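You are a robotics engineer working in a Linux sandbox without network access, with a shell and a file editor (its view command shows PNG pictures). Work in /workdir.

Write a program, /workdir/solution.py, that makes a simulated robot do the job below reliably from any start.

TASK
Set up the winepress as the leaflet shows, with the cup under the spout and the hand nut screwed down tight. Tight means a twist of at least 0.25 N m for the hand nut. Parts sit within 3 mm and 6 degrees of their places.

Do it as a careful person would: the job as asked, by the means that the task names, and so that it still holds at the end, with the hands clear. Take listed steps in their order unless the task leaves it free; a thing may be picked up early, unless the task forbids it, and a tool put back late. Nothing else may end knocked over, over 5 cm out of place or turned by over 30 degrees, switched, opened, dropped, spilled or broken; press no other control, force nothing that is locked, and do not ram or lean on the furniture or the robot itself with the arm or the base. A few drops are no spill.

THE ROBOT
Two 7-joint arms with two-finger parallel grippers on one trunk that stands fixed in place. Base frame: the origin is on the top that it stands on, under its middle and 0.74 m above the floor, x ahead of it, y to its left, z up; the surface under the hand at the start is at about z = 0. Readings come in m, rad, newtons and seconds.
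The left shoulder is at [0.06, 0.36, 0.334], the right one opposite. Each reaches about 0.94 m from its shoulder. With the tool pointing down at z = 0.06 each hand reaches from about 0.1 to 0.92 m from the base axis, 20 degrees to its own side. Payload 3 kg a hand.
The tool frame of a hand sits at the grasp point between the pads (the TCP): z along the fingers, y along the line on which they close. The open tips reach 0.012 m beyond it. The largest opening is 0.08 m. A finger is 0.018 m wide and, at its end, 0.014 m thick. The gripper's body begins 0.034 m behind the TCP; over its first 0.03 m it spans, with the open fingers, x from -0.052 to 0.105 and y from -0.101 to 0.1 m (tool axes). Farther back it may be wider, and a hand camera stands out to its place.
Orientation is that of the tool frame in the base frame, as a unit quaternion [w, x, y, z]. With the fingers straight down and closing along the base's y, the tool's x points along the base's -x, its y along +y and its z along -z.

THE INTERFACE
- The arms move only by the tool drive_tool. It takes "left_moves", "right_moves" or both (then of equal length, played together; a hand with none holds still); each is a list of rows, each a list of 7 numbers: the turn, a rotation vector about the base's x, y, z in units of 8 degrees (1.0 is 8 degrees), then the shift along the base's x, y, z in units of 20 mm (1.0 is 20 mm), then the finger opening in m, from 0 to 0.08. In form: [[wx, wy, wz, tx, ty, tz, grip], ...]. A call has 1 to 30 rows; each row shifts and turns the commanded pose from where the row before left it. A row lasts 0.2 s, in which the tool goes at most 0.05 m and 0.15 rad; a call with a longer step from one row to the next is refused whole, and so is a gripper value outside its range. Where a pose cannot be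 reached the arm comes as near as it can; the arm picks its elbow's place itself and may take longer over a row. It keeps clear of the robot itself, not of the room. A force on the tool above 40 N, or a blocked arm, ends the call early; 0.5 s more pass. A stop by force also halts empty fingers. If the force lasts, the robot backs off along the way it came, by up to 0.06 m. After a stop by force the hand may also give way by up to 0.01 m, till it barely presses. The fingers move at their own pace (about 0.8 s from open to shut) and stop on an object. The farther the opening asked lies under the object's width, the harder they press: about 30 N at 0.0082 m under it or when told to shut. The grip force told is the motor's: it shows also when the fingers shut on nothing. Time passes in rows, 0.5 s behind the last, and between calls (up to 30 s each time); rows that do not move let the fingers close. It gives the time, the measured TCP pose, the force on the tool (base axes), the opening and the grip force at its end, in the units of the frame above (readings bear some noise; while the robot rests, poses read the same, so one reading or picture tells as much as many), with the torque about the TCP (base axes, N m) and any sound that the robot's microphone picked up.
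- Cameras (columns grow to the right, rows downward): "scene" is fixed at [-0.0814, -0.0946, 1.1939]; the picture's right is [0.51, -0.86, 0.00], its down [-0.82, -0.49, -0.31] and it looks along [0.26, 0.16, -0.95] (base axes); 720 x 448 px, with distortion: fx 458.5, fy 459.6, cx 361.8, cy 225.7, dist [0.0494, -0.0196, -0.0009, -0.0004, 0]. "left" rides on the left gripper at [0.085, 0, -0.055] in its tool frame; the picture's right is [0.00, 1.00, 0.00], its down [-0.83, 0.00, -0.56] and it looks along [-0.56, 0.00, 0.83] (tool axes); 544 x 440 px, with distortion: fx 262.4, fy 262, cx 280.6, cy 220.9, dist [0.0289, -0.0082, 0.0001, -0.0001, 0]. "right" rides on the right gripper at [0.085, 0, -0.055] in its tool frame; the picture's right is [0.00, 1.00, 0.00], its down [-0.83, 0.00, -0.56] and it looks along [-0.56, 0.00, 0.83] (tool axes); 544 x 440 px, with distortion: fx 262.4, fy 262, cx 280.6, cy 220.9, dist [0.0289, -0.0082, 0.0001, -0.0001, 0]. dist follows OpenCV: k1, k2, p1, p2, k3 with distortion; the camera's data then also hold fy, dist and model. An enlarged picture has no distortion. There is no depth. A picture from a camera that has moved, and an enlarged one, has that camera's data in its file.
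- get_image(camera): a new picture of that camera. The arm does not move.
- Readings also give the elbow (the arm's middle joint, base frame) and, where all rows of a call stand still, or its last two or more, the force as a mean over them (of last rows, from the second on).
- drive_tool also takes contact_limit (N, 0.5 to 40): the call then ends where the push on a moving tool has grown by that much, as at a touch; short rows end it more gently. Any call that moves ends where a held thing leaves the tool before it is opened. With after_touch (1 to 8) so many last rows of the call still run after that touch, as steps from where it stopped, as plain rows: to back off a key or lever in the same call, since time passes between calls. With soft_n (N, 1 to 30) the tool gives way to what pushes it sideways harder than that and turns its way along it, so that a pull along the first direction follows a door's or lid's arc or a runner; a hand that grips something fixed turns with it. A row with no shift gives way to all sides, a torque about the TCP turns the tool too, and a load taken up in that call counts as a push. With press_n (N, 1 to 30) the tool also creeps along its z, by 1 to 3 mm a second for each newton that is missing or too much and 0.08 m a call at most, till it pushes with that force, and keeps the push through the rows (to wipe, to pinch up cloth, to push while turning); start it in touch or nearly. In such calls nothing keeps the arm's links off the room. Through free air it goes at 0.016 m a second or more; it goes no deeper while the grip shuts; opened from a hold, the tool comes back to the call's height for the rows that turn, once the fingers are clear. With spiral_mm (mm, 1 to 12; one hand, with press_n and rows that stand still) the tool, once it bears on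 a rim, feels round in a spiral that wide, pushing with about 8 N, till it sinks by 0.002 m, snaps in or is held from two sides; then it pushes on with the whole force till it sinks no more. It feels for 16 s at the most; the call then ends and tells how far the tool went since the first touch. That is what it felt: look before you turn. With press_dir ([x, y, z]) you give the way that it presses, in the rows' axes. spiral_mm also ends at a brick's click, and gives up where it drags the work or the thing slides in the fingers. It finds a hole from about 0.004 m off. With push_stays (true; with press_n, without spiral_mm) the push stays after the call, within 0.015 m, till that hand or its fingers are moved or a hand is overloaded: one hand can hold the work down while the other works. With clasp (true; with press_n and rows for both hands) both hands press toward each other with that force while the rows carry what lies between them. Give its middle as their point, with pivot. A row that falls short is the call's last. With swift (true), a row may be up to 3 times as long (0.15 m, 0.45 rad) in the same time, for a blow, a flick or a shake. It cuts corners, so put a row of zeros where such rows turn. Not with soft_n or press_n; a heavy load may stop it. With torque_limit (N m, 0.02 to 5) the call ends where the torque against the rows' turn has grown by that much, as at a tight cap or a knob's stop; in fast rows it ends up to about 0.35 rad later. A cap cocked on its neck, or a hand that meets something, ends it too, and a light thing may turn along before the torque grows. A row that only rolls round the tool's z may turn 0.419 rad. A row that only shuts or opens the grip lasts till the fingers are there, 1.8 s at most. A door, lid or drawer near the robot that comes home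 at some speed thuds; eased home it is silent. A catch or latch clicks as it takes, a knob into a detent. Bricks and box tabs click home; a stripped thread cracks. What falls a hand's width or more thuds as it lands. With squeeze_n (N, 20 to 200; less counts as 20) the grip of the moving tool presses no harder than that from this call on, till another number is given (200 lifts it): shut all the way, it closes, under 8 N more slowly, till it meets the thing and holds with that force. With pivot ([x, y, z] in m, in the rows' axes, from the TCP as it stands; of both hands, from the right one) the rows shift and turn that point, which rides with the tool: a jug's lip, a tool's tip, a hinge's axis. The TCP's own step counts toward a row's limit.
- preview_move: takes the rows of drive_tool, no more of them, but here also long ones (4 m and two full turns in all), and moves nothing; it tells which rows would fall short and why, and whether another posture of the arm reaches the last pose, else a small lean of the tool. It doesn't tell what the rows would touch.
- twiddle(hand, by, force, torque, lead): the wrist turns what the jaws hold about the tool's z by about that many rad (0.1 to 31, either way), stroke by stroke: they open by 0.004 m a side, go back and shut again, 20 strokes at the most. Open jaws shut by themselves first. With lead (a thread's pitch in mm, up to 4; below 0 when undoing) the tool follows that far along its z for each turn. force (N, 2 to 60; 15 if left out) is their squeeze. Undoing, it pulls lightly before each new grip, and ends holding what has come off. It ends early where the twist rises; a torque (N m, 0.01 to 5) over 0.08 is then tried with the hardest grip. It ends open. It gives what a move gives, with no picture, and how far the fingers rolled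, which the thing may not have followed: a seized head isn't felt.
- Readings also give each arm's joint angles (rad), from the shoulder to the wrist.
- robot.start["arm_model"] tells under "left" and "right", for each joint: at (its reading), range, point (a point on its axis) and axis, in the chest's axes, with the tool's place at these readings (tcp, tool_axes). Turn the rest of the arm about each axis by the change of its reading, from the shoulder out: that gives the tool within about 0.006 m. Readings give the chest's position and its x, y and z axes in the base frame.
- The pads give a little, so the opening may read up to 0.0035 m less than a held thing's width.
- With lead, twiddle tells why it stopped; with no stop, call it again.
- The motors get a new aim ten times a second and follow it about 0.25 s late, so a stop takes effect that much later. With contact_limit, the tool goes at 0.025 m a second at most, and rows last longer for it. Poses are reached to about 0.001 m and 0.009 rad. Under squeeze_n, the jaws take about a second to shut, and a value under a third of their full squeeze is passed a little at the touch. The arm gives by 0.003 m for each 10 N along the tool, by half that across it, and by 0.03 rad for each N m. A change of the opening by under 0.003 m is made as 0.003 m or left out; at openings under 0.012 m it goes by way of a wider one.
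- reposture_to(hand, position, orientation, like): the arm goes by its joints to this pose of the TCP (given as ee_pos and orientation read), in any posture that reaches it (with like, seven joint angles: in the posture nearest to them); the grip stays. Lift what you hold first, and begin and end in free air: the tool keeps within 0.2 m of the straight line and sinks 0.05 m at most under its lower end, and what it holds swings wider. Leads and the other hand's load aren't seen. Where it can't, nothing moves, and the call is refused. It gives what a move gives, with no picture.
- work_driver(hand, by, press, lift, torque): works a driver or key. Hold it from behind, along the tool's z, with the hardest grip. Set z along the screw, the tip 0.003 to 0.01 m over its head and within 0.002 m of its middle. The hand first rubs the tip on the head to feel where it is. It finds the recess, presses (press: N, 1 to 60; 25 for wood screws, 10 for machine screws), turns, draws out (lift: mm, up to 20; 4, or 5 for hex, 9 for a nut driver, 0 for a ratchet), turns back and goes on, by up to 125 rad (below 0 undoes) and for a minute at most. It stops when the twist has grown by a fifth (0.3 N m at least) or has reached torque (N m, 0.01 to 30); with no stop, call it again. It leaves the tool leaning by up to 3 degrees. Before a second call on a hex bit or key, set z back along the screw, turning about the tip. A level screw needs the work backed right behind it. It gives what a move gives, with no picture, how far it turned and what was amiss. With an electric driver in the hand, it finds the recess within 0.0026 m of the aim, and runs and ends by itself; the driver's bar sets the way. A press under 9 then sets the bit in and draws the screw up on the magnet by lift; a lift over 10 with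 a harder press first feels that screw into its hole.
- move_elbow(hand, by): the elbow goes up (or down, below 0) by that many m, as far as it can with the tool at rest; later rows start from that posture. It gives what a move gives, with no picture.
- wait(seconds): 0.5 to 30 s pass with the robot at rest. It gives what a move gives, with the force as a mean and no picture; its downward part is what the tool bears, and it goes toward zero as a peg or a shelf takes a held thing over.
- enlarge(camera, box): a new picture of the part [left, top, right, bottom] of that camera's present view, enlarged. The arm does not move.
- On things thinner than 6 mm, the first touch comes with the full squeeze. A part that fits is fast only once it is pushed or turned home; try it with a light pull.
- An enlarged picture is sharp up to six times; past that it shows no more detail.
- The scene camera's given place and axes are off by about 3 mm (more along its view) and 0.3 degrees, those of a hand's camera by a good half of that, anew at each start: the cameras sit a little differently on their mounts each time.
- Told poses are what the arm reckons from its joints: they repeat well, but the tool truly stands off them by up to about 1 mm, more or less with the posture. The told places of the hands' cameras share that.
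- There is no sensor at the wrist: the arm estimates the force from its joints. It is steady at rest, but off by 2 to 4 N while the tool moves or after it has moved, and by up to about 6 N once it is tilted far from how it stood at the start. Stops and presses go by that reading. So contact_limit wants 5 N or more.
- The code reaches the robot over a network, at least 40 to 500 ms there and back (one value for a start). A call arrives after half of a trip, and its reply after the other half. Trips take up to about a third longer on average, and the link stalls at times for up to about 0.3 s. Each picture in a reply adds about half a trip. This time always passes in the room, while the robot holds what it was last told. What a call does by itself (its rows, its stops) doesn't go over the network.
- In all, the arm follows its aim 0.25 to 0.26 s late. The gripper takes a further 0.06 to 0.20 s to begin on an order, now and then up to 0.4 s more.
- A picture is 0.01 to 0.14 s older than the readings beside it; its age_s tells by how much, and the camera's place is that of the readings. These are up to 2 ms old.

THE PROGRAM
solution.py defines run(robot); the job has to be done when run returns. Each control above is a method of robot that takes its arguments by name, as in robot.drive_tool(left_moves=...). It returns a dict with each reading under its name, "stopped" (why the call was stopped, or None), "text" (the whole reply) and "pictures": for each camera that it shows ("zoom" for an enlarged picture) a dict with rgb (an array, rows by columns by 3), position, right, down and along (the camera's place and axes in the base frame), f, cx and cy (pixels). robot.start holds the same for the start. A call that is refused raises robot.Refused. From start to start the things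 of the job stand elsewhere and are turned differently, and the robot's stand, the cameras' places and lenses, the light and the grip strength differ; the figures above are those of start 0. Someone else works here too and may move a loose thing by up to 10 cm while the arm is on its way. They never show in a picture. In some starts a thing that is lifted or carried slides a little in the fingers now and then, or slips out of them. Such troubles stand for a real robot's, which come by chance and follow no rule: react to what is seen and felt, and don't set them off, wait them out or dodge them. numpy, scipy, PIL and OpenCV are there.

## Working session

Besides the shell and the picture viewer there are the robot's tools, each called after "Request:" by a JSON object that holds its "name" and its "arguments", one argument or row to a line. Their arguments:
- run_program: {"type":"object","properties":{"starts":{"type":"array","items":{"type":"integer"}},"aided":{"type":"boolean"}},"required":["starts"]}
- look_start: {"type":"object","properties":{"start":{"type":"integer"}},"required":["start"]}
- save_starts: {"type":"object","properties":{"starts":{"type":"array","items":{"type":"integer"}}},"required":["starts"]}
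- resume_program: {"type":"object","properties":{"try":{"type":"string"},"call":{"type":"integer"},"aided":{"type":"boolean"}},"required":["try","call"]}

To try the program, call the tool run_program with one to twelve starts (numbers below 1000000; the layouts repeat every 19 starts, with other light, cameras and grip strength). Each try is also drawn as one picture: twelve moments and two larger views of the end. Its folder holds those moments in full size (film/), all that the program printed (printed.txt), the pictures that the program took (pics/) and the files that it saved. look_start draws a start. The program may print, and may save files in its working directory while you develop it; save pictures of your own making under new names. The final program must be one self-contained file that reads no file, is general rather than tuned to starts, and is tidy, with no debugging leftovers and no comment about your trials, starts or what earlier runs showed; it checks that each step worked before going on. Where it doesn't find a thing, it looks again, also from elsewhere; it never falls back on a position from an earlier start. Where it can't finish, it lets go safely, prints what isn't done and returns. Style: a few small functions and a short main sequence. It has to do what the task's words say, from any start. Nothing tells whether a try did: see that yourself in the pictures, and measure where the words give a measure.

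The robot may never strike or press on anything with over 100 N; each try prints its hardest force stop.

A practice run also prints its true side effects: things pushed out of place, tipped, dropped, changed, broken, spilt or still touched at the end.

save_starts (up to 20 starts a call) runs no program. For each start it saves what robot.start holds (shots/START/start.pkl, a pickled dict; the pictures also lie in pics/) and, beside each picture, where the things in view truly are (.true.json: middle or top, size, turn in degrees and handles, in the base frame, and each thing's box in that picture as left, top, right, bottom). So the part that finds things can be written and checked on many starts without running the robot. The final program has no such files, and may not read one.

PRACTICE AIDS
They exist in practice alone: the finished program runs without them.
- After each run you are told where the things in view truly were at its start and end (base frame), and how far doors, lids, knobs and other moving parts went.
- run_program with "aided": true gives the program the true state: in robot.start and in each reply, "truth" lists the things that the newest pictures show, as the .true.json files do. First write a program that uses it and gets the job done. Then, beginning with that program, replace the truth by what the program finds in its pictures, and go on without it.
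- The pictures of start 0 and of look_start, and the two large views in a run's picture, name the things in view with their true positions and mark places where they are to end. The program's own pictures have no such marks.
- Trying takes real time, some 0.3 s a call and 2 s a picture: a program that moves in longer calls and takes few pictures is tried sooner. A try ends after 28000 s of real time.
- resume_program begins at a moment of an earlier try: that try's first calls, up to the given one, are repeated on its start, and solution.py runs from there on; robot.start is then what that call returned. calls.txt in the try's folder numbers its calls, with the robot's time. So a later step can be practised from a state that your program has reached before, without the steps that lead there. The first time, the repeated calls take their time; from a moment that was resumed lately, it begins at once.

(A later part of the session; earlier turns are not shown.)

```bash
cd /workdir && cat src/e_arm.py src/f_hand.py src/g_bench.py
```

```text
# ---------------------------------------------------------------- the arms

EASY = np.array([0, -0.3, 0, 2.3, 0, 1.2, -0.8])
PARKED = np.array([-0.3, -0.8, 0, 1.45, 0, 2.2, -0.8])
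CAMERA = frame((0.085, 0, -0.055), (0, -34.17 * DEG, 0)) @ flat(yaw=np.pi / 2)
HAND_SPHERES = np.array(
    [(0, y, z, 21) for y in range(-82, 83, 20) for z in (-54, -85)]
    + [(-36, 0, -57, 21), (-36, 0, -70, 21), (88, 0, -61, 24), (55, 0, -79, 14), (0, 0, -130, 48), (0, 0, -185, 52),
       (0, 62, -130, 28), (0, -62, -130, 28)]) * MM
FOREARM_SPHERES = np.array([(300, 0, 66), (230, 0, 62), (165, 35, 52), (115, 72, 38), (65, 82, 42), (0, 75, 60),
                            (0, 0, 58)]) * MM
FINGER_SPHERES = np.array([(3, 7.5, 4.5, 7.5), (-3, 7.5, 4.5, 7.5), (0, 9, -7, 9), (0, 16, -22, 12)]) * MM


def fingers(pose, opening):
    return [Thing(FINGER, pose @ flat(yaw=yaw) @ flat(y=opening / 2)) for yaw in (0, np.pi)]


def backed_off(pose):
    return pose @ frame((0, 0, -0.07))


def aimed(orientation, target, distance):
    """The hand's pose, turned like the one given, that puts the target in the middle of its camera's view."""
    return shifted(orientation, target - apply(orientation @ CAMERA, distance * UP))


class Arm:
    """An arm's kinematics, for many postures at once."""

    def __init__(self, start, hand):
        model, chest = start["arm_model"][hand], np.array(start["chest position"])
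        self.at, self.limits = np.array(model["at"]), np.transpose(model["range"])
        self.points, self.axes = model["point"] + chest, unit(np.array(model["axis"], float))
        self.side = np.sign(self.axes[0, 2])
        self.tool = frame(model["tcp"] + chest, Rotation.from_matrix(np.transpose(model["tool_axes"])).as_rotvec())

    def forward(self, postures):
        """The hand's poses, and each joint's place and axis."""
        turn, shift, points, axes = np.tile(np.eye(3), (len(postures), 1, 1)), 0, [], []
        for point, axis, angle in zip(self.points, self.axes, (postures - self.at).T):
            points.append(turn @ point + shift), axes.append(turn @ axis)
            turn = turn @ Rotation.from_rotvec(angle[:, None] * axis).as_matrix()
            shift = points[-1] - turn @ point
        poses = np.tile(np.eye(4), (len(postures), 1, 1))
        poses[:, :3, :3], poses[:, :3, 3] = turn, shift
        return poses @ self.tool, np.stack(points, 1), np.stack(axes, 1)

    def solve(self, postures, goals, rounds):
        """Postures near the given ones that reach the goals, and by how much they miss them."""
        for left in range(rounds, -1, -1):
            poses, points, axes = self.forward(postures)
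            turn = Rotation.from_matrix(goals[:, :3, :3] @ poses[:, :3, :3].transpose(0, 2, 1)).as_rotvec()
            miss = np.c_[goals[:, :3, 3] - poses[:, :3, 3], turn]
            if not left:
                return postures, np.abs(miss).max(1)
            moves = np.concatenate([np.cross(axes, poses[:, None, :3, 3] - points), axes], 2)
            undo = moves @ np.linalg.inv(moves.transpose(0, 2, 1) @ moves + 1e-4 * np.eye(6))
            low, high = np.maximum(0.4 - np.abs(postures[None] - self.limits[:, None]), 0)
            wish = (low - high) * (left > 4)
            step = wish + (undo @ (miss - (wish[:, None] @ moves)[:, 0])[..., None])[..., 0]
            postures = np.clip(postures + step / np.maximum(1, np.abs(step).max(1, keepdims=True) / 0.3), *self.limits)

    def postures_for(self, goals, swivel):
        """Postures that reach the goals, with the elbow swung aside by about the swivel."""
        reach = goals[:, :2, 3] - self.points[0, :2]
        heading, yaw = np.arctan2(reach[:, 1], reach[:, 0]), np.arctan2(-goals[:, 0, 1], goals[:, 1, 1])
        postures = np.tile(EASY + swivel * np.array([-0.9, 0.4 * swivel, 1, 0, -0.5, 0, 0]), (len(goals), 1))
        postures[:, 0] += self.side * heading
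        postures[:, 6] += (self.side * (heading - yaw) - EASY[6] + np.pi) % (2 * np.pi) - np.pi
        return self.solve(np.clip(postures, *self.limits), goals, 24)

    def spheres(self, postures, opening, load=None):
        """Centres and radii of spheres that wrap the arm, its hand and what that carries."""
        poses, points, axes = self.forward(postures)
        jaw = FINGER_SPHERES + (0, opening / 2, 0, 0)
        parts = [HAND_SPHERES, jaw, jaw * (1, -1, 1, 1)]
        if load:
            parts.append(np.c_[apply(load.pose, load.shape.skin), np.zeros(len(load.shape.skin))])
        hand = np.concatenate(parts)
        upper, elbow, wrist, roll = (points[:, i] for i in (2, 3, 5, 6))
        forearm = axes[:, 4] * np.sign(((wrist - elbow) * axes[:, 4]).sum(1, keepdims=True))
        links = [(upper, 0.068), (roll - 0.107 * poses[:, :3, 2], 0.052)]
        links += [(elbow + side * axes[:, 3], 0.066) for side in (-0.055, 0, 0.055)]
        links += [(wrist - back * forearm + self.side * aside * axes[:, 5], radius)
                  for back, aside, radius in FOREARM_SPHERES]
        centres = np.concatenate([hand[:, :3] @ poses[:, :3, :3].transpose(0, 2, 1) + poses[:, None, :3, 3],
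                                  np.stack([centre for centre, _ in links], 1)], 1)
        return centres, np.r_[hand[:, 3], [radius for _, radius in links]]


@dataclass
class Mover:
    """Plans for one arm among obstacles, each given with the berth it wants, and the other arm's spheres."""
    arm: Arm
    opening: float
    load: Thing
    obstacles: list
    other_arm: tuple

    @cached_property
    def other_arm_tree(self):
        return cKDTree(self.other_arm[0][0])

    def clearance(self, postures, floor):
        centres, radii = self.arm.spheres(postures, self.opening, self.load)
        room = np.full(centres.shape[:2], 0.05)
        radii = np.broadcast_to(radii, room.shape)
        for thing, berth in self.obstacles:
            near = np.linalg.norm(centres - thing.middle, axis=-1) - radii < thing.shape.radius + berth + 0.05
            room[near] = np.minimum(room[near], thing.distance(centres[near]) - radii[near] - berth)
        distance, which = self.other_arm_tree.query(centres, 3)
        room = np.minimum(room, (distance - self.other_arm[1][which]).min(-1) - radii - 0.015)
        return np.minimum(room, 5 * (centres[..., 2] - radii - floor)).min(1)

    def trace(self, postures, ways, floor=-5 * MM):
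        """Follows each way in straight lines; gives how comfortable that is, or -inf where it cannot be done."""
        trail, worst = [postures], 0
        for a, b in zip(ways.transpose(1, 0, 2, 3), ways.transpose(1, 0, 2, 3)[1:]):
            count = int(np.linalg.norm((b - a)[:, :3, 3], axis=1).max() / 0.04) + 1
            for share in np.arange(1, count + 1) / count:
                goals = b.copy()
                goals[:, :3, 3] = (a + share * (b - a))[:, :3, 3]
                postures, miss = self.arm.solve(postures, goals, 3)
                trail.append(postures)
                worst = np.maximum(worst, miss)
        trail = np.array(trail)
        low, high = self.arm.limits
        slack = np.minimum(trail - low - (0, 0, 0, 0.35, 0, 0, 0), high - trail).min((0, 2))
        able = (worst < MM) & (slack > 0.04)
        room = np.full(len(ways), -1.0)
        if able.any():
            room[able] = self.clearance(trail[:, able].reshape(-1, 7), floor).reshape(len(trail), -1).min(0)
        comfort = np.minimum(slack / 0.3, 1) + np.minimum(room / 0.015, 1) - 0.1 * np.abs(trail[-1][:, [2, 4]]).sum(1)
        return np.where(able & (room > 0), comfort, -np.inf)

    def rate(self, ways):
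        """For each way, the comfort of the best posture to begin it in, and that posture."""
        ways = np.array(ways)
        comforts, starts = np.full(len(ways), -np.inf), np.zeros((len(ways), 7))
        for swivel in (0, 0.7, -0.7, 1.5, -1.5):
            postures, miss = self.arm.postures_for(ways[:, 0], swivel)
            tried = np.flatnonzero((miss < MM) & (comforts < 1.5))
            if len(tried):
                comfort = self.trace(postures[tried], ways[tried])
                better = tried[comfort > comforts[tried]]
                comforts[tried], starts[better] = np.maximum(comforts[tried], comfort), postures[better]
        return comforts, starts

    def strain(self, a, b, floor, least_room):
        """The cost of going from one posture to another: for passing close to things, and for carrying high."""
        postures = np.linspace(a, b, 33)
        room, places = self.clearance(postures, floor), self.arm.forward(postures)[0][:, :3, 3]
        if room.min() < least_room:
            return np.inf
        toll = np.maximum(1 - room / 0.03, 0) + places[:, 2] * bool(self.load)
        return 15 * toll @ np.linalg.norm(np.gradient(places, axis=0), axis=1)

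    def waypoints(self, start, goal):
        """The start, the goal, and postures to go by: backed off, raised to several levels, and folded up."""
        seeds = np.array([start, goal, (start + goal) / 2])
        poses = self.arm.forward(seeds)[0]
        heights, nodes = poses[:, 2, 3], [seeds[:2], self.arm.solve(seeds, backed_off(poses), 12)[0]]
        for rise, level in ((0.02, heights[:2].max()), (0.04, 0.12), (0.07, 0.2), (0.1, 0.33), (0.15, 0.45)):
            raised = poses.copy()
            raised[:, 2, 3] = np.maximum(heights + rise, level)
            nodes.append(self.arm.solve(seeds, raised, 12)[0])
        return np.concatenate([*nodes, [np.r_[seed[0], PARKED[1:6], seed[6]] for seed in seeds], [PARKED, EASY]])

    def route(self, start, goal, floor):
        """Postures to go through, joint by joint, from the start to the goal; None if there is no free route."""
        nodes = self.waypoints(start, goal)
        least_room = np.full(len(nodes), 8 * MM)
        least_room[:2] = np.minimum(8 * MM, self.clearance(nodes[:2], floor) - 2 * MM)
        cost, checked = 0.4 + np.abs(nodes[:, None] - nodes).max(-1), set()
        while True:
            length, before = shortest_path(cost, return_predecessors=True, indices=0)
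            if np.isinf(length[1]):
                return None
            route = [1]
            while route[0] != 0:
                route.insert(0, before[route[0]])
            if not (fresh := set(zip(route, route[1:])) - checked):
                return nodes[route[1:]]
            for a, b in fresh:
                cost[b, a] = cost[a, b] = cost[a, b] + self.strain(nodes[a], nodes[b], floor, least_room[[a, b]].min())
                checked |= {(a, b), (b, a)}


# ---------------------------------------------------------------- the robot's controls

class Trouble(Exception):
    """Something did not go as planned; the message tells what."""


class Stuck(Exception):
    """Trying again will not help."""


class Hand:
    """An arm with its gripper and camera.

    load: what it holds, in the tool's frame. way_out: the poses that lead from where it is back into free air.
    mount: how its camera sits off its told place. drift: how the pose reading is off the camera's steadier one.
    """

    def __init__(self, robot, name):
        self.robot, self.name, self.arm = robot, name, Arm(robot.start, name)
        self.readings, self.lens = dict(robot.start), robot.start["pictures"][name]
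        self.opening, self.load, self.lost_at, self.way_out = 0.08, None, None, []
        self.mount, self.drift = np.eye(4), np.eye(4)
        self.attempt, self.failures = None, []

    def call(self, control, **arguments):
        """Runs a control; gives why it was stopped, or None."""
        try:
            self.readings.update(getattr(self.robot, control)(**arguments))
        except self.robot.Refused as refusal:
            raise Trouble(f"{control} was refused: {refusal}") from None
        stopped = self.readings["stopped"]
        if self.load and ("left the tool" in (stopped or "") or self.is_empty):
            self.readings.update(self.robot.wait(seconds=2))
            name = KINDS[self.load.shape].name
            if self.is_empty:
                self.load, self.lost_at = None, self.pose[:2, 3]
            raise Trouble(f"the {name} slipped in the {self.name} hand" + " and fell" * (not self.load))
        return stopped

    def reading(self, name):
        return np.array(self.readings[f"{self.name}_{name}"])

    @property
    def posture(self):
        return self.reading("joint angles")

    @property
    def pose(self):
        turn = Rotation.from_quat(np.roll(self.reading("orientation"), -1)).as_rotvec()
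        return frame(self.reading("ee_pos"), turn) @ self.drift

    @property
    def is_empty(self):
        return self.reading("grip_width") < 4 * MM

    @property
    def held(self):
        return Thing(self.load.shape, self.pose @ self.load.pose)

    def drive(self, goal, **guards):
        """Goes straight to the goal, slowing down toward it."""
        turn, shift = turn_between(self.pose, goal), (goal - self.pose)[:3, 3]
        count = min(int(max(np.linalg.norm(shift) / 0.012, np.linalg.norm(turn) / 0.045)) + 3, 30)
        rows = [[*(share * turn / (8 * DEG)).tolist(), *(share * shift / 0.02).tolist(), self.opening]
                for share in -np.diff(np.linspace(1, 0, count + 1) ** 2.5)]
        return self.call("drive_tool", **{f"{self.name}_moves": rows}, **guards)

    def feel(self, goal):
        """Goes toward the goal till it is there or touches something; gives the distance left."""
        for _ in range(4):
            before = self.pose
            if not self.drive(goal, contact_limit=8) or gap(before, self.pose) < 1.5 * MM:
                break
        return gap(self.pose, goal)

    def grip(self, opening, **limits):
        self.opening = float(min(opening, 0.08))
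        self.call("drive_tool", **{f"{self.name}_moves": [[0, 0, 0, 0, 0, 0, self.opening]]}, **limits)

    def jump(self, posture):
        goal, self.drift = self.arm.forward(posture[None])[0][0], np.eye(4)
        return self.call("reposture_to", hand=self.name, position=goal[:3, 3].tolist(), like=posture.tolist(),
                         orientation=np.roll(Rotation.from_matrix(goal[:3, :3]).as_quat(), 1).tolist())

    def picture(self, thing=None):
        """The camera's whole view, or the part of it around the thing."""
        size = np.array(np.shape(self.lens["rgb"])[1::-1])
        middle, half = size / 2, size / 2
        if thing:
            pixels = Picture(self.lens, self.pose @ CAMERA).project(apply(thing.pose, thing.shape.corners))
            low, high = np.clip(pixels.min(0), 0, size), np.clip(pixels.max(0), 0, size)
            half = half * np.clip(1.35 * ((high - low) / size).max(), 0.2, 1)
            middle = np.clip((low + high) / 2, half, size - half)
        self.call("enlarge", camera=self.name, box=np.r_[middle - half, middle + half].round().astype(int).tolist())
        data = self.readings["pictures"]["zoom"]
        self.drift = self.drift @ inverse(self.pose) @ camera_pose(data) @ inverse(CAMERA)
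        return Picture(data, camera_pose(data) @ self.mount, fingers(self.pose, self.reading("grip_width")))


# ---------------------------------------------------------------- planning and getting about

LIFT = 0.06
BASE_BERTH = 0.112
TRAY_LEVEL = 0.066


class Bench:
    """The two hands, and what is known to stand where."""

    def __init__(self, robot):
        self.hands = [Hand(robot, name) for name in HANDS]
        self.wall = self.press = self.leaflet = None
        self.loose, self.seated, self.last_seen = [], [], []
        self.fixed = [Thing(POLE, flat())] + [Thing(ARM_BASE, flat(*hand.arm.points[0, :2])) for hand in self.hands]

    def other(self, hand):
        return self.hands[hand is self.hands[0]]

    def things(self, but=None):
        known = [*self.fixed, self.press, self.leaflet, *self.loose, *self.seated]
        return [thing for thing in known if thing and thing is not but]

    def lacks(self, kind):
        return sum(part.shape is kind.shape for part in self.loose + self.seated) < kind.count

    def mover(self, hand, opening, load=None, but=None, at_seat=False, other_posture=PARKED):
        """A planner for the hand. At a seat it may come close to the press and to the parts on it."""
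        obstacles = [(Thing(WALL, self.wall), 0.03)] + [(thing, 2 * MM) for thing in self.fixed]
        obstacles += [(part, 4 * MM) for part in self.loose + self.seated * (not at_seat) if part is not but]
        if self.press:
            obstacles.append((Thing(PRESS_BULK, self.press.pose), 0 if at_seat else 4 * MM))
        if self.leaflet:
            obstacles.append((self.leaflet, 0.008))
        return Mover(hand.arm, opening, load, obstacles, self.other(hand).arm.spheres(other_posture[None], 0.08))

    @property
    def floor(self):
        """The height above which fast moves meet nothing unknown."""
        return 0.048 if self.press and self.leaflet else 0.29


@dataclass
class Choice:
    """A hand, the posture that it begins in, the poses it goes through, and how it holds a part that is at the pose."""
    comfort: float = -np.inf
    hand: Hand = None
    posture: np.ndarray = None
    way: list = None
    pose: np.ndarray = None
    grasp: Grasp = None

    def __bool__(self):
        return bool(np.isfinite(self.comfort))


def best(choices):
    return max(choices, key=lambda choice: choice.comfort, default=Choice())


def choices(hand, mover, ways, poses, grasp=None):
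    """One choice for each way. A hand counts for less after a failure, the more so near the same posture."""
    comforts, postures = mover.rate(ways)
    for failed in hand.failures:
        comforts -= np.where(np.abs(postures - failed).max(1) < 0.3, 1, 0.12)
    return [Choice(comfort, hand, *each, grasp) for comfort, *each in zip(comforts, postures, ways, poses)]


def lifts_for(bench, part):
    """Ways to lift a part, as offsets; one that lies by an arm's base or under the tray is first drawn clear."""
    skin, others = apply(part.pose, part.shape.skin), bench.things(but=part)

    def is_free(shift):
        berth = min(np.linalg.norm((skin + shift - hand.arm.points[0])[:, :2], axis=1).min() for hand in bench.hands)
        raised = np.c_[(skin + shift)[:, :2], np.maximum((skin + shift)[:, 2], TRAY_LEVEL)]
        return berth > BASE_BERTH and bench.press.distance(raised).min() > 3 * MM

    def way_out(ray):
        for shift in ray:
            if min(other.distance(skin + shift).min() for other in others) < 2 * MM:
                return None
            if is_free(shift):
                return [shift, shift + LIFT * UP]

    if is_free(0):
        return [[LIFT * UP]]
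    return list(filter(None, map(way_out, zip(*(circle(radius, 5, count=13)[1:] for radius in range(10, 80, 10))))))


def ways_to_take(bench, hand, grasp, poses, part=None, lifts=()):
    poses, lifts = zip(*product(poses, lifts or part and lifts_for(bench, part) or [[LIFT * UP]]))
    ways = [[backed_off(at), at, *(shifted(at, offset) for offset in lift)]
            for at, lift in zip(np.array(poses) @ grasp.pose, lifts)]
    return choices(hand, bench.mover(hand, grasp.gape, but=part), ways, poses, grasp)


def way_to_take(bench, hand, grasp, part):
    return best(ways_to_take(bench, hand, grasp, KINDS[part.shape].same_poses(part.pose), part))


def way_to_drag(bench, part):
    """The part is drawn over the table in one of the directions that gain it the most room."""
    kind, skin = KINDS[part.shape], apply(part.pose, part.shape.skin)
    others = [Thing(WALL, bench.wall @ flat(x=-0.1)), *bench.things(but=part)]

    def room(shift):
        return sum(min(other.distance(skin + share * shift).min() for other in others) for share in (0.25, 0.5, 1))

    shifts = [shift for shift in sorted(circle(60, 1, count=13)[1:], key=room)[-3:] if room(shift) > room(0)]
    lifts = [[shift, shift + LIFT * UP] for shift in shifts]
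    return best(way for hand, grasp in product(bench.hands, kind.stance_of(part.pose).drags) if lifts
                for way in ways_to_take(bench, hand, grasp, kind.same_poses(part.pose), part, lifts))


def way_to_seat(bench, hand, grasp, step, seat, part=None, misplaced=None):
    """The way on to the seat; or, for a part that lies misplaced there, the same way backward."""
    seat, grasp = bench.press.pose @ seat, Grasp(grasp.pose, grasp.width, grasp.width + step.play)
    poses = step.kind.same_poses(misplaced.pose if misplaced else seat)
    ways = [[shifted(at, seat[:3, :3] @ offset) for offset in step.way] + [at, backed_off(at)]
            for at in np.array(poses) @ grasp.pose]
    mover = bench.mover(hand, grasp.gape, but=misplaced or part, at_seat=True)
    return best(choices(hand, mover, [way[::-1] for way in ways] if misplaced else ways, poses, grasp))


def ways_to_view(bench, hand, target, distance, leans):
    poses = [aimed(tool(0, 0, 0, yaw * DEG, lean * DEG), target, distance)
             for yaw in range(0, 360, 20) for lean in leans]
    return choices(hand, bench.mover(hand, 0.08), [[pose] for pose in poses], poses)


def clear_view(bench, part, leans):
    """A close view of a part on the press, of which the press hides as little as may be."""
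    views = [view for hand in bench.hands for view in ways_to_view(bench, hand, part.middle, 0.22, leans) if view]
    skin = apply(part.pose, part.shape.skin)
    for view in views:
        view.comfort -= 4 * bench.press.hides((view.pose @ CAMERA)[:3, 3], skin, -MM).mean()
    return best(views)


def travel(bench, hand, posture):
    """Takes the hand through free air to the posture."""
    mover = bench.mover(hand, hand.reading("grip_width"), hand.load, other_posture=bench.other(hand).posture)
    route = mover.route(hand.posture, posture, bench.floor)
    if route is None:
        raise Trouble(f"no free route for the {hand.name} arm")
    for a, b in zip([hand.posture, *route], route):
        count = int(np.abs(b - a)[:6].max() / 1.1) + 1
        for share in np.arange(1, count + 1) / count:
            if stopped := hand.jump(a + share * (b - a)):
                raise Trouble(stopped)


def park(bench, hand):
    if np.abs(hand.posture - PARKED).max() > 0.1:
        travel(bench, hand, PARKED)


def go(bench, choice):
    """Brings the chosen hand to its posture, with the other one out of the way; an empty one opens for its grasp."""
    if not choice:
        raise Trouble("out of reach")
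    hand = choice.hand
    hand.attempt, gape = choice.posture, choice.grasp and not hand.load and choice.grasp.gape
    park(bench, bench.other(hand))
    if gape and gape < hand.opening:
        hand.grip(gape)
    travel(bench, hand, choice.posture)
    if gape and gape > hand.opening:
        hand.grip(gape)
    hand.call("wait", seconds=0.5)
```

```bash
cd /workdir && cat src/h_look.py src/i_work.py
```

```text
# ---------------------------------------------------------------- looking around

SPOTS = [(0.36, 0.28), (0.36, -0.28), (0.15, 0), (0.58, -0.05), (0.55, -0.45), (0.2, -0.5), (0.58, 0.3), (0.25, 0.55)]
FREE = [4 * MM] * 3 + [1 * DEG] * 3


def tour(bench, spots):
    """Takes a camera over each spot in turn, first looking straight down and then aslant; yields its hand."""
    for lean, (x, y) in product((34, 5), spots):
        hand = bench.hands[bool(y < 0)]
        try:
            go(bench, best(ways_to_view(bench, hand, np.array([x, y, 0]), 0.5, [lean])))
        except Trouble:
            continue
        yield hand


def note_fixtures(bench, picture):
    if not bench.press and (press := find_press(picture)).score > 0.58:
        bench.press = press
    if not bench.leaflet and (leaflet := find_leaflet(picture, bench.wall, bench.things())).score > 0.48:
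        bench.leaflet = leaflet
    return bench.press and bench.leaflet


def get_bearings(bench):
    """Finds the wall before anything moves, then parks the arms and finds the press and the leaflet."""
    for swing in (0, 0.3, -0.6, 0.3):
        for hand in bench.hands * bool(swing):
            hand.drive(hand.pose @ flat(yaw=swing))
        pictures = [hand.picture() for hand in bench.hands]
        if (wall := find_wall(pictures)) is not None:
            bench.wall = wall
            break
    else:
        raise Trouble("the wall was not found")
    for hand in bench.hands * 2:
        with suppress(Trouble):
            park(bench, hand)
    views = chain(pictures, (hand.picture() for hand in tour(bench, SPOTS)))
    if not any(note_fixtures(bench, picture) for picture in views):
        raise Trouble("the press or the leaflet was not found")


def sightings_of_press(bench, hand):
    """Pictures of the press from four sides, each with where it seems to stand."""
    views = [view for view in ways_to_view(bench, hand, apply(bench.press.pose, 0.13 * UP), 0.32, (8, 45))
             if view.comfort > 1.2]
    sightings, taken = [], [best(views).pose]
    while views and len(sightings) < 4:
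        view = views.pop(np.argmax([min(np.linalg.norm(turn_between(view.pose, pose)) for pose in taken)
                                    for view in views]))
        with suppress(Trouble):
            go(bench, view)
            picture = hand.picture(bench.press)
            press = fit(picture, refit(picture, bench.press, 0.012), FREE)
            if press.score > 0.55:
                sightings.append((picture, press)), taken.append(view.pose)
    return sightings


def calibrate(bench):
    """Finds how the cameras truly sit on the hands, and with that where the press truly stands."""
    sightings = [sightings_of_press(bench, hand) for hand in bench.hands]
    if sum(map(len, sightings)) < 3:
        raise Trouble("the press could not be seen well")
    spread = np.r_[0.02, 0.02, 0.05, ([2 * MM] * 3 + [0.25 * DEG] * 3) * 2]

    def poses(values):
        x, y, yaw, *mounts = values * spread
        return bench.press.pose @ flat(x, y, 0, yaw), [frame(*mount) for mount in np.reshape(mounts, (2, 2, 3))]

    def misses(values):
        press, mounts = poses(values)
        return np.r_[values, np.ravel([
            (picture.project(apply(picture.pose @ inverse(picture.pose @ mount) @ press, PRESS.skin))
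             - picture.project(apply(seen.pose, PRESS.skin))) / picture.pixels_per_metre(seen.middle) / (2 * MM)
            for mount, each in zip(mounts, sightings) for picture, seen in each])]

    bench.press.pose, mounts = poses(least_squares(misses, np.zeros(15), loss="soft_l1").x)
    for hand, mount in zip(bench.hands, mounts):
        hand.mount = mount


def book(bench, hand, wide, kind, spots, reach):
    """Adds the missing parts that a wide picture shows near the spots, each borne out by an enlarged picture."""
    found = []
    for guesses in filter(None, (candidates(wide, kind, bench.things(), spot, reach) for spot in spots)):
        picture = hand.picture(clearest(guesses))
        part = locate(picture, guesses, 5 * MM, 5 * DEG, bench.things())
        if part.score > 0.76 and picture.has_good_view(part, bench.things(), 0.5):
            found.append(part)
    for part in sorted(found, key=lambda part: -part.score):
        if bench.lacks(kind) and all(other.distance(part.middle[None])[0] > 5 * MM for other in bench.loose):
            bench.loose.append(part)


def scan(bench, hand):
    wide = hand.picture()
    for kind in filter(bench.lacks, KINDS.values()):
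        book(bench, hand, wide, kind, tinted_spots(wide, kind, bench.things()), 0.012 + 0.3 * kind.shape.radius)


def scan_base_board(bench, kind):
    """Looks for a part on the open end of the press's base board, where colours tell little."""
    for lean, side in product((30, 8), (0.06, -0.06)):
        spot = apply(bench.press.pose, np.array([0.15, side, 0.012]))
        with suppress(Trouble):
            go(bench, view := clear_view(bench, Thing(kind.shape, flat(*spot)), [lean]))
            book(bench, view.hand, view.hand.picture(), kind, [spot], 0.065)
        if not bench.lacks(kind):
            break


def survey(bench, kinds):
    """Looks around, first where a part was last seen, till all parts of these kinds are accounted for."""
    if any(map(bench.lacks, kinds)):
        for hand in tour(bench, [*bench.last_seen, *SPOTS]):
            scan(bench, hand)
            if not any(map(bench.lacks, kinds)):
                break
    for kind in filter(bench.lacks, kinds):
        scan_base_board(bench, kind)


# ---------------------------------------------------------------- handling the parts

HELD = [5 * MM, 5 * MM, 1 * MM, 0.5 * DEG, 0.5 * DEG, 0.7 * DEG]
KNOWN = [1.5 * MM, 1.5 * MM, 1 * MM, 0.15 * DEG, 0.15 * DEG, 0.5 * DEG]
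SEATED = [3 * MM, 3 * MM, 1 * MM, 0.7 * DEG, 0.7 * DEG, 5 * DEG]
TWIST = 0.45
PADS = frame(turn=(np.pi / 2, 0, 0))


def reach(hand, goal, slack=3 * MM):
    if (left := hand.feel(goal)) > slack:
        raise Trouble(f"the {hand.name} hand stopped {left / MM:.0f} mm short")


def venture(hand, goal):
    """Goes to a goal in close quarters, and notes the way back."""
    hand.way_out.insert(0, hand.pose)
    reach(hand, goal)


def withdraw(hand):
    while hand.way_out:
        reach(hand, hand.way_out[0], 0.01)
        del hand.way_out[0]


def look_at_load(bench, hand):
    """Measures how the load sits between the pads, where it may have slid or swung."""
    shape, picture = hand.load.shape, hand.picture(hand.held).relative_to(hand.pose @ PADS)
    others = [Thing(PRESS, inverse(hand.pose @ PADS) @ bench.press.pose)]
    before = inverse(PADS) @ hand.load.pose

    def sought(pose, reach):
        return search(picture, Thing(shape, pose), reach, others=others, grain=max(0.8 * MM, reach / 13))

    same = clearest(fit(picture, sought(flat(z=aside * MM) @ before, 4 * MM), HELD, others) for aside in (0, -2, 2))
    if same.score < 0.8:
        swung = sorted((sought(flat(yaw=swing * DEG) @ before, 0.02) for swing in range(-30, 31, 3)),
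                       key=lambda thing: thing.score)
        swung = clearest(fit(picture, each, HELD[:5] + [3 * DEG], others) for each in swung[-3:])
        same = swung if swung.score > same.score + 0.1 else same
    if same.score < 0.45:
        raise Trouble(f"the {KINDS[shape].name} does not show in the hand")
    hand.load = Thing(shape, PADS @ same.pose, same.score)


def look_at_press(bench, hand):
    """The press's pose as the hand's camera sees it from where it is."""
    picture = hand.picture()
    press = fit(picture, bench.press, KNOWN, bench.seated + ([hand.held] if hand.load else []))
    return (press if press.score > 0.45 else bench.press).pose


def straddle(bench, choice, part):
    """Brings the open fingers round the part, by sight; gives the part as seen, and the way on from there."""
    hand, grasp, kind = choice.hand, choice.grasp, KINDS[part.shape]
    go(bench, choice)
    bench.loose.remove(part)
    bench.last_seen = [part.middle[:2]]
    seen = locate(hand.picture(part), [Thing(part.shape, choice.pose)], 0.018, 10 * DEG, bench.things())
    if seen.score < 0.55 or seen.pose[:3, 2] @ choice.pose[:3, 2] < 0.8:
        raise Trouble(f"the {kind.name} is no longer where it was")
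    if not kind.stance_of(seen.pose).turns:
        seen.pose = seen.pose @ flat(yaw=yaw_of(choice.pose) - yaw_of(seen.pose))
    at = seen.pose @ grasp.pose
    venture(hand, at @ frame((0, 0, -0.045)))
    venture(hand, at)
    return seen, [shifted(at, (pose - choice.way[1])[:3, 3]) for pose in choice.way[2:]]


def pick(bench, choice, part):
    hand, grasp, kind = choice.hand, choice.grasp, KINDS[part.shape]
    seen, lift = straddle(bench, choice, part)
    hand.grip(0, squeeze_n=kind.squeeze)
    if abs(hand.reading("grip_width") - grasp.width) > 4 * MM:
        hand.grip(grasp.gape)
        raise Trouble(f"the fingers did not close on the {kind.name}")
    hand.load, hand.way_out = Thing(part.shape, inverse(grasp.pose)), lift
    withdraw(hand)
    if kind is WASHERS and abs(seen.pose[2, 3] - 8 * MM) < 3 * MM:
        bench.fixed.append(Thing(PEG_REST, flat(*seen.middle[:2])))
    look_at_load(bench, hand)
    if gap(hold_of(hand).pose, grasp.pose) > 0.01:
        set_down(bench, hand)
        raise Trouble(f"the {kind.name} slid to the finger tips and was put down")


def drag(bench, choice, part):
    """Draws a part out of a tight spot. It may swivel on the way, and so has to be looked for afterward."""
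    hand, (_, (goal, _)) = choice.hand, straddle(bench, choice, part)
    hand.grip(0, squeeze_n=20)
    hand.feel(goal)
    hand.grip(choice.grasp.gape)
    hand.way_out = [shifted(hand.pose, LIFT * UP)]
    withdraw(hand)


def lower(hand, pose, slack=3 * MM):
    """Brings the load down on to the pose, and a little farther if nothing bears it there."""
    goal = pose @ inverse(hand.load.pose)
    hand.way_out.insert(0, hand.pose)
    hand.feel(shifted(goal, -2 * MM * UP))
    if (left := (hand.pose - goal)[2, 3]) > slack:
        raise Trouble(f"the {KINDS[hand.load.shape].name} was stopped {left / MM:.0f} mm too high")


def let_go(hand, play):
    hand.grip(hand.reading("grip_width") + play)
    hand.load, hand.way_out = None, [backed_off(hand.pose)]
    withdraw(hand)


def hold_of(hand):
    return Grasp(inverse(hand.load.pose), float(hand.reading("grip_width")), 0.08)


def align(bench, hand, wanted):
    """Steers the load to a pose told in the press's frame, by sight of both; gives the press's pose as seen."""
    for _ in range(4):
        look_at_load(bench, hand)
        press = look_at_press(bench, hand)
        goal = press @ wanted @ inverse(hand.load.pose)
        if gap(hand.held.pose, press @ wanted) < 0.8 * MM and np.linalg.norm(turn_between(goal, hand.pose)) < DEG:
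            break
        reach(hand, goal)
    return press


def place(bench, choice, step, seat):
    hand = choice.hand
    go(bench, choice)
    target = inverse(bench.press.pose) @ choice.pose
    stops = [shifted(target, seat[:3, :3] @ offset) for offset in step.way]
    for stop in stops[1:]:
        look_at_load(bench, hand)
        venture(hand, bench.press.pose @ stop @ inverse(hand.load.pose))
    lower(hand, align(bench, hand, stops[-1]) @ target)
    let_go(hand, step.play)
    check_seat(bench, hand, Thing(step.kind.shape, target))


def check_seat(bench, hand, wanted, least_score=0.45, slack=2.5 * MM):
    """Books the part as seated if it shows at the wanted pose on the press, or as loose if it shows near it."""
    wanted = Thing(wanted.shape, look_at_press(bench, hand) @ wanted.pose)
    picture, others = hand.picture(wanted), [bench.press, *bench.seated]
    part = fit(picture, search(picture, wanted, 3 * MM, others=others, grain=0.8 * MM), SEATED, others)
    if part.score < 0.8 and (aside := locate(picture, [wanted], 0.012, 10 * DEG, others)).score > part.score + 0.1:
        part = aside
    off, turn = np.linalg.norm(part.middle - wanted.middle), np.linalg.norm(turn_between(part.pose, wanted.pose))
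    if part.score < least_score:
        raise Trouble(f"the {KINDS[part.shape].name} does not show on its seat")
    if off > slack or turn > 4.5 * DEG:
        bench.loose.append(part)
        raise Trouble(f"the {KINDS[part.shape].name} is {off / MM:.1f} mm and {turn / DEG:.0f} degrees off its seat")
    bench.seated.append(part)


def is_filled(bench, step, seat):
    """Takes a camera to a free view of the seat, and looks whether a part sits right on it.

    Such a view may be oblique, and is then less exact than the one from which a part is placed.
    """
    try:
        go(bench, view := clear_view(bench, Thing(step.kind.shape, bench.press.pose @ seat), (8, 30)))
        check_seat(bench, view.hand, Thing(step.kind.shape, seat), 0.6, 3.5 * MM)
    except Trouble:
        return False
    return True


def free_poses(bench, shape, rest):
    """Poses like the given one on open table, well away from everything."""
    spots = np.array([(x, y, 0.01) for x in np.arange(0.24, 0.66, 0.05) for y in np.arange(-0.4, 0.41, 0.05)])
    things = [Thing(WALL, bench.wall), *bench.things()]
    spots = spots[np.min([thing.distance(spots) for thing in things], axis=0) > shape.radius + 0.035]
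    return [flat(x, y, 0, yaw * DEG) @ rest for x, y, _ in spots[::len(spots) // 24 + 1] for yaw in range(0, 360, 30)]


def set_down(bench, hand, stance=None, holds=()):
    """Puts the load on the table in that stance, if possible where one of the holds (a hand and its grasp) can take it.

    A load that has swung too far to be levelled is put down with one edge first.
    """
    kind, hold, up = KINDS[hand.load.shape], hold_of(hand), hand.held.pose[2, :3]
    hold.gape, stance = hold.width + 0.012, stance or kind.stance_of(hand.held.pose)
    for share in (0, 0.5, 1):
        turn = Rotation.align_vectors(UP, share * up + (1 - share) * stance.pose[2, :3])[0].as_rotvec()
        poses = free_poses(bench, kind.shape, resting(kind.shape, turn) if share else stance.pose)
        if ways := list(filter(None, ways_to_take(bench, hand, hold, poses))):
            break
    else:
        raise Trouble(f"no room to put the {kind.name} down")
    later = [[way.comfort for way in ways_to_take(bench, *each, [way.pose for way in ways])] for each in holds]
    for way, comfort in zip(ways, np.max(later + [[-2] * len(ways)], axis=0)):
        way.comfort += comfort - 2 * gap(way.way[-1], hand.pose)
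    choice = best(ways)
    choice.posture = hand.arm.solve(choice.posture[None], choice.way[-1][None], 8)[0][0]
    go(bench, choice)
    with suppress(Trouble):
        look_at_load(bench, hand)
    hand.feel(shifted(choice.pose @ inverse(hand.load.pose), 0.02 * UP))
    lower(hand, choice.pose, 0.025)
    bench.loose.append(Thing(kind.shape, choice.pose))
    let_go(hand, 0.012)


def shift_part(bench, parts, holds):
    """Tips a toppled part toward upright; or moves a part to where it can be tipped, or taken with one of the holds."""
    options = []
    for part in parts:
        stances, stance = KINDS[part.shape].stances, KINDS[part.shape].stance_of(part.pose)
        for grasps, goal, gain in ((stance.tips, stances[stances.index(stance) - 1], 1), (stance.grasps, stance, 0)):
            choice = best(way_to_take(bench, hand, grasp, part) for hand, grasp in product(bench.hands, grasps))
            options.append((choice.comfort + gain, choice, part, goal))
    _, choice, part, goal = max(options, key=lambda option: option[0])
    if not choice:
        drags = [(way_to_drag(bench, part), part) for part in parts]
        return drag(bench, *max(drags, key=lambda option: option[0].comfort))
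    pick(bench, choice, part)
    set_down(bench, choice.hand, goal, list(product(bench.hands, goal.tips)) or holds)


def fetch(bench, step, seats):
    """Picks up the handiest part; or moves an awkward one so that it can be taken well."""
    kind = step.kind
    parts = [part for part in bench.loose if part.shape is kind.shape]
    if not parts:
        raise Stuck(f"no {kind.name} was found")
    upright = [part for part in parts if kind.stance_of(part.pose) is kind.stances[0]]
    for part, seat in product(upright, seats):
        if np.linalg.norm(part.middle - apply(bench.press.pose @ seat, part.shape.middle)) < 0.02:
            return pick(bench, best(way_to_seat(bench, hand, grasp, step, seat, misplaced=part)
                                    for hand in bench.hands for grasp in step.grasps), part)
    options, holds = [], []
    for hand, grasp in product(bench.hands, step.grasps):
        if seating := best(way_to_seat(bench, hand, grasp, step, seat, parts[0]) for seat in seats):
            holds.append((hand, grasp))
            options += [(seating.comfort, way_to_take(bench, hand, grasp, part), part) for part in upright]
    if not holds:
        raise Trouble("the seat is out of reach")
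    if options := [option for option in options if option[1].comfort > -0.2]:
        return pick(bench, *max(options, key=lambda option: option[0] + option[1].comfort)[1:])
    shift_part(bench, parts, holds)


def deliver(bench, hand, step, seats):
    """Seats the hand's load and strikes that seat off the list; puts the load down if it is held too awkwardly."""
    ways = [way_to_seat(bench, hand, hold_of(hand), step, seat) for seat in seats]
    which = np.argmax([way.comfort for way in ways])
    if ways[which].comfort < -0.5:
        return set_down(bench, hand)
    place(bench, ways[which], step, seats[which])
    del seats[which]


def recover(bench):
    """Backs the hands out of whatever they were doing; frees one that is not sure of its load."""
    for hand in bench.hands:
        if hand.lost_at is not None:
            bench.last_seen, hand.lost_at, hand.attempt = [hand.lost_at], None, None
        if hand.attempt is not None:
            hand.failures.append(hand.attempt)
        with suppress(Trouble):
            withdraw(hand)
        hand.attempt, hand.way_out = None, []
        if hand.load:
            try:
                look_at_load(bench, hand)
            except Trouble:
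                with suppress(Trouble):
                    set_down(bench, hand)


def persist(bench, name, action, tries):
    """Repeats the action, recovering from its troubles, till it tells that it is done."""
    for hand in bench.hands:
        hand.attempt, hand.failures = None, []
    for _ in range(tries):
        try:
            if action():
                return
        except Trouble as trouble:
            print(f"{name}: {trouble}")
            recover(bench)
    raise Stuck(f"{name}: too many tries")


def do_step(bench, step):
    seats = list(step.seats)

    def advance():
        if holding := [hand for hand in bench.hands if hand.load]:
            deliver(bench, holding[0], step, seats)
        else:
            survey(bench, [step.kind])
            seats[:] = [seat for seat in seats if not (bench.lacks(step.kind) and is_filled(bench, step, seat))]
            if seats:
                fetch(bench, step, seats)
        return not seats

    persist(bench, step.name, advance, 8 + 8 * len(seats))


def check_cup(bench):
    """Makes sure that the cup is still under the spout before anything is pressed."""
    step = STEPS[0]
    bench.seated = [part for part in bench.seated if part.shape is not CUP]
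    if not is_filled(bench, step, step.seats[0]):
        do_step(bench, step)


def tighten(bench):
    """Screws the hand nut down till the twist is reached, and checks that it has come down on the washer."""
    nut, grasp = next(part for part in bench.seated if part.shape is NUT), NUTS.stances[0].grasps[0]
    poses = NUTS.same_poses(flat(*nut.pose[:3, 3], yaw_of(nut.pose)))
    approaches = [[backed_off(at), at] for at in poses @ grasp.pose]
    ways = [way for hand in bench.hands
            for way in choices(hand, bench.mover(hand, grasp.gape, at_seat=True), approaches, poses, grasp)]
    for way in filter(None, ways):
        way.comfort -= 0.3 * abs(way.posture[6] - EASY[6])
    choice = best(ways)
    hand = choice.hand
    go(bench, choice)
    seen = fit(hand.picture(nut), Thing(NUT, choice.pose), SEATED, bench.things(but=nut))
    venture(hand, flat(*seen.pose[:3, 3], yaw_of(seen.pose)) @ grasp.pose)
    for _ in range(6):
        if stopped := hand.call("twiddle", hand=hand.name, by=31, force=15, torque=TWIST, lead=2):
            break
    hand.opening, hand.way_out = 0.08, [backed_off(hand.pose)]
    withdraw(hand)
    down = look_at_press(bench, hand) @ NUT_DOWN
    picture, others = hand.picture(nut), bench.things(but=nut)
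    seen = clearest(fit(picture, search(picture, Thing(NUT, shifted(down, high * MM * UP)), 2 * MM,
                                        np.arange(0, 60, 4) * DEG, others), SEATED, others) for high in range(0, 13, 3))
    nut.pose = seen.pose
    if seen.score < 0.5 or gap(seen.pose, down) > 2.5 * MM:
        raise Trouble("the nut has not come down on the washer")
    if "rose to the torque" not in (stopped or ""):
        raise Trouble("the twist was not reached")
    return True


def stand_down(bench):
    """Puts down whatever is still held, and takes the hands clear."""
    for hand in bench.hands:
        if hand.load:
            try:
                set_down(bench, hand)
            except Trouble:
                with suppress(Trouble):
                    hand.feel(shifted(hand.pose, -hand.pose[2, 3] * UP))
                    let_go(hand, 0.012)
    for hand in bench.hands * 2 * (bench.wall is not None):
        with suppress(Trouble):
            park(bench, hand)


def run(robot):
    bench, to_do = Bench(robot), [step.name for step in STEPS] + ["cup still under the spout", "tightening"]
    try:
        get_bearings(bench)
        calibrate(bench)
        survey(bench, KINDS.values())
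        for step in STEPS:
            do_step(bench, step)
            del to_do[0]
        check_cup(bench)
        del to_do[0]
        persist(bench, to_do[0], lambda: tighten(bench), 4)
    except (Trouble, Stuck) as reason:
        print(f"Not done: {', '.join(to_do)} ({reason})")
    stand_down(bench)
```

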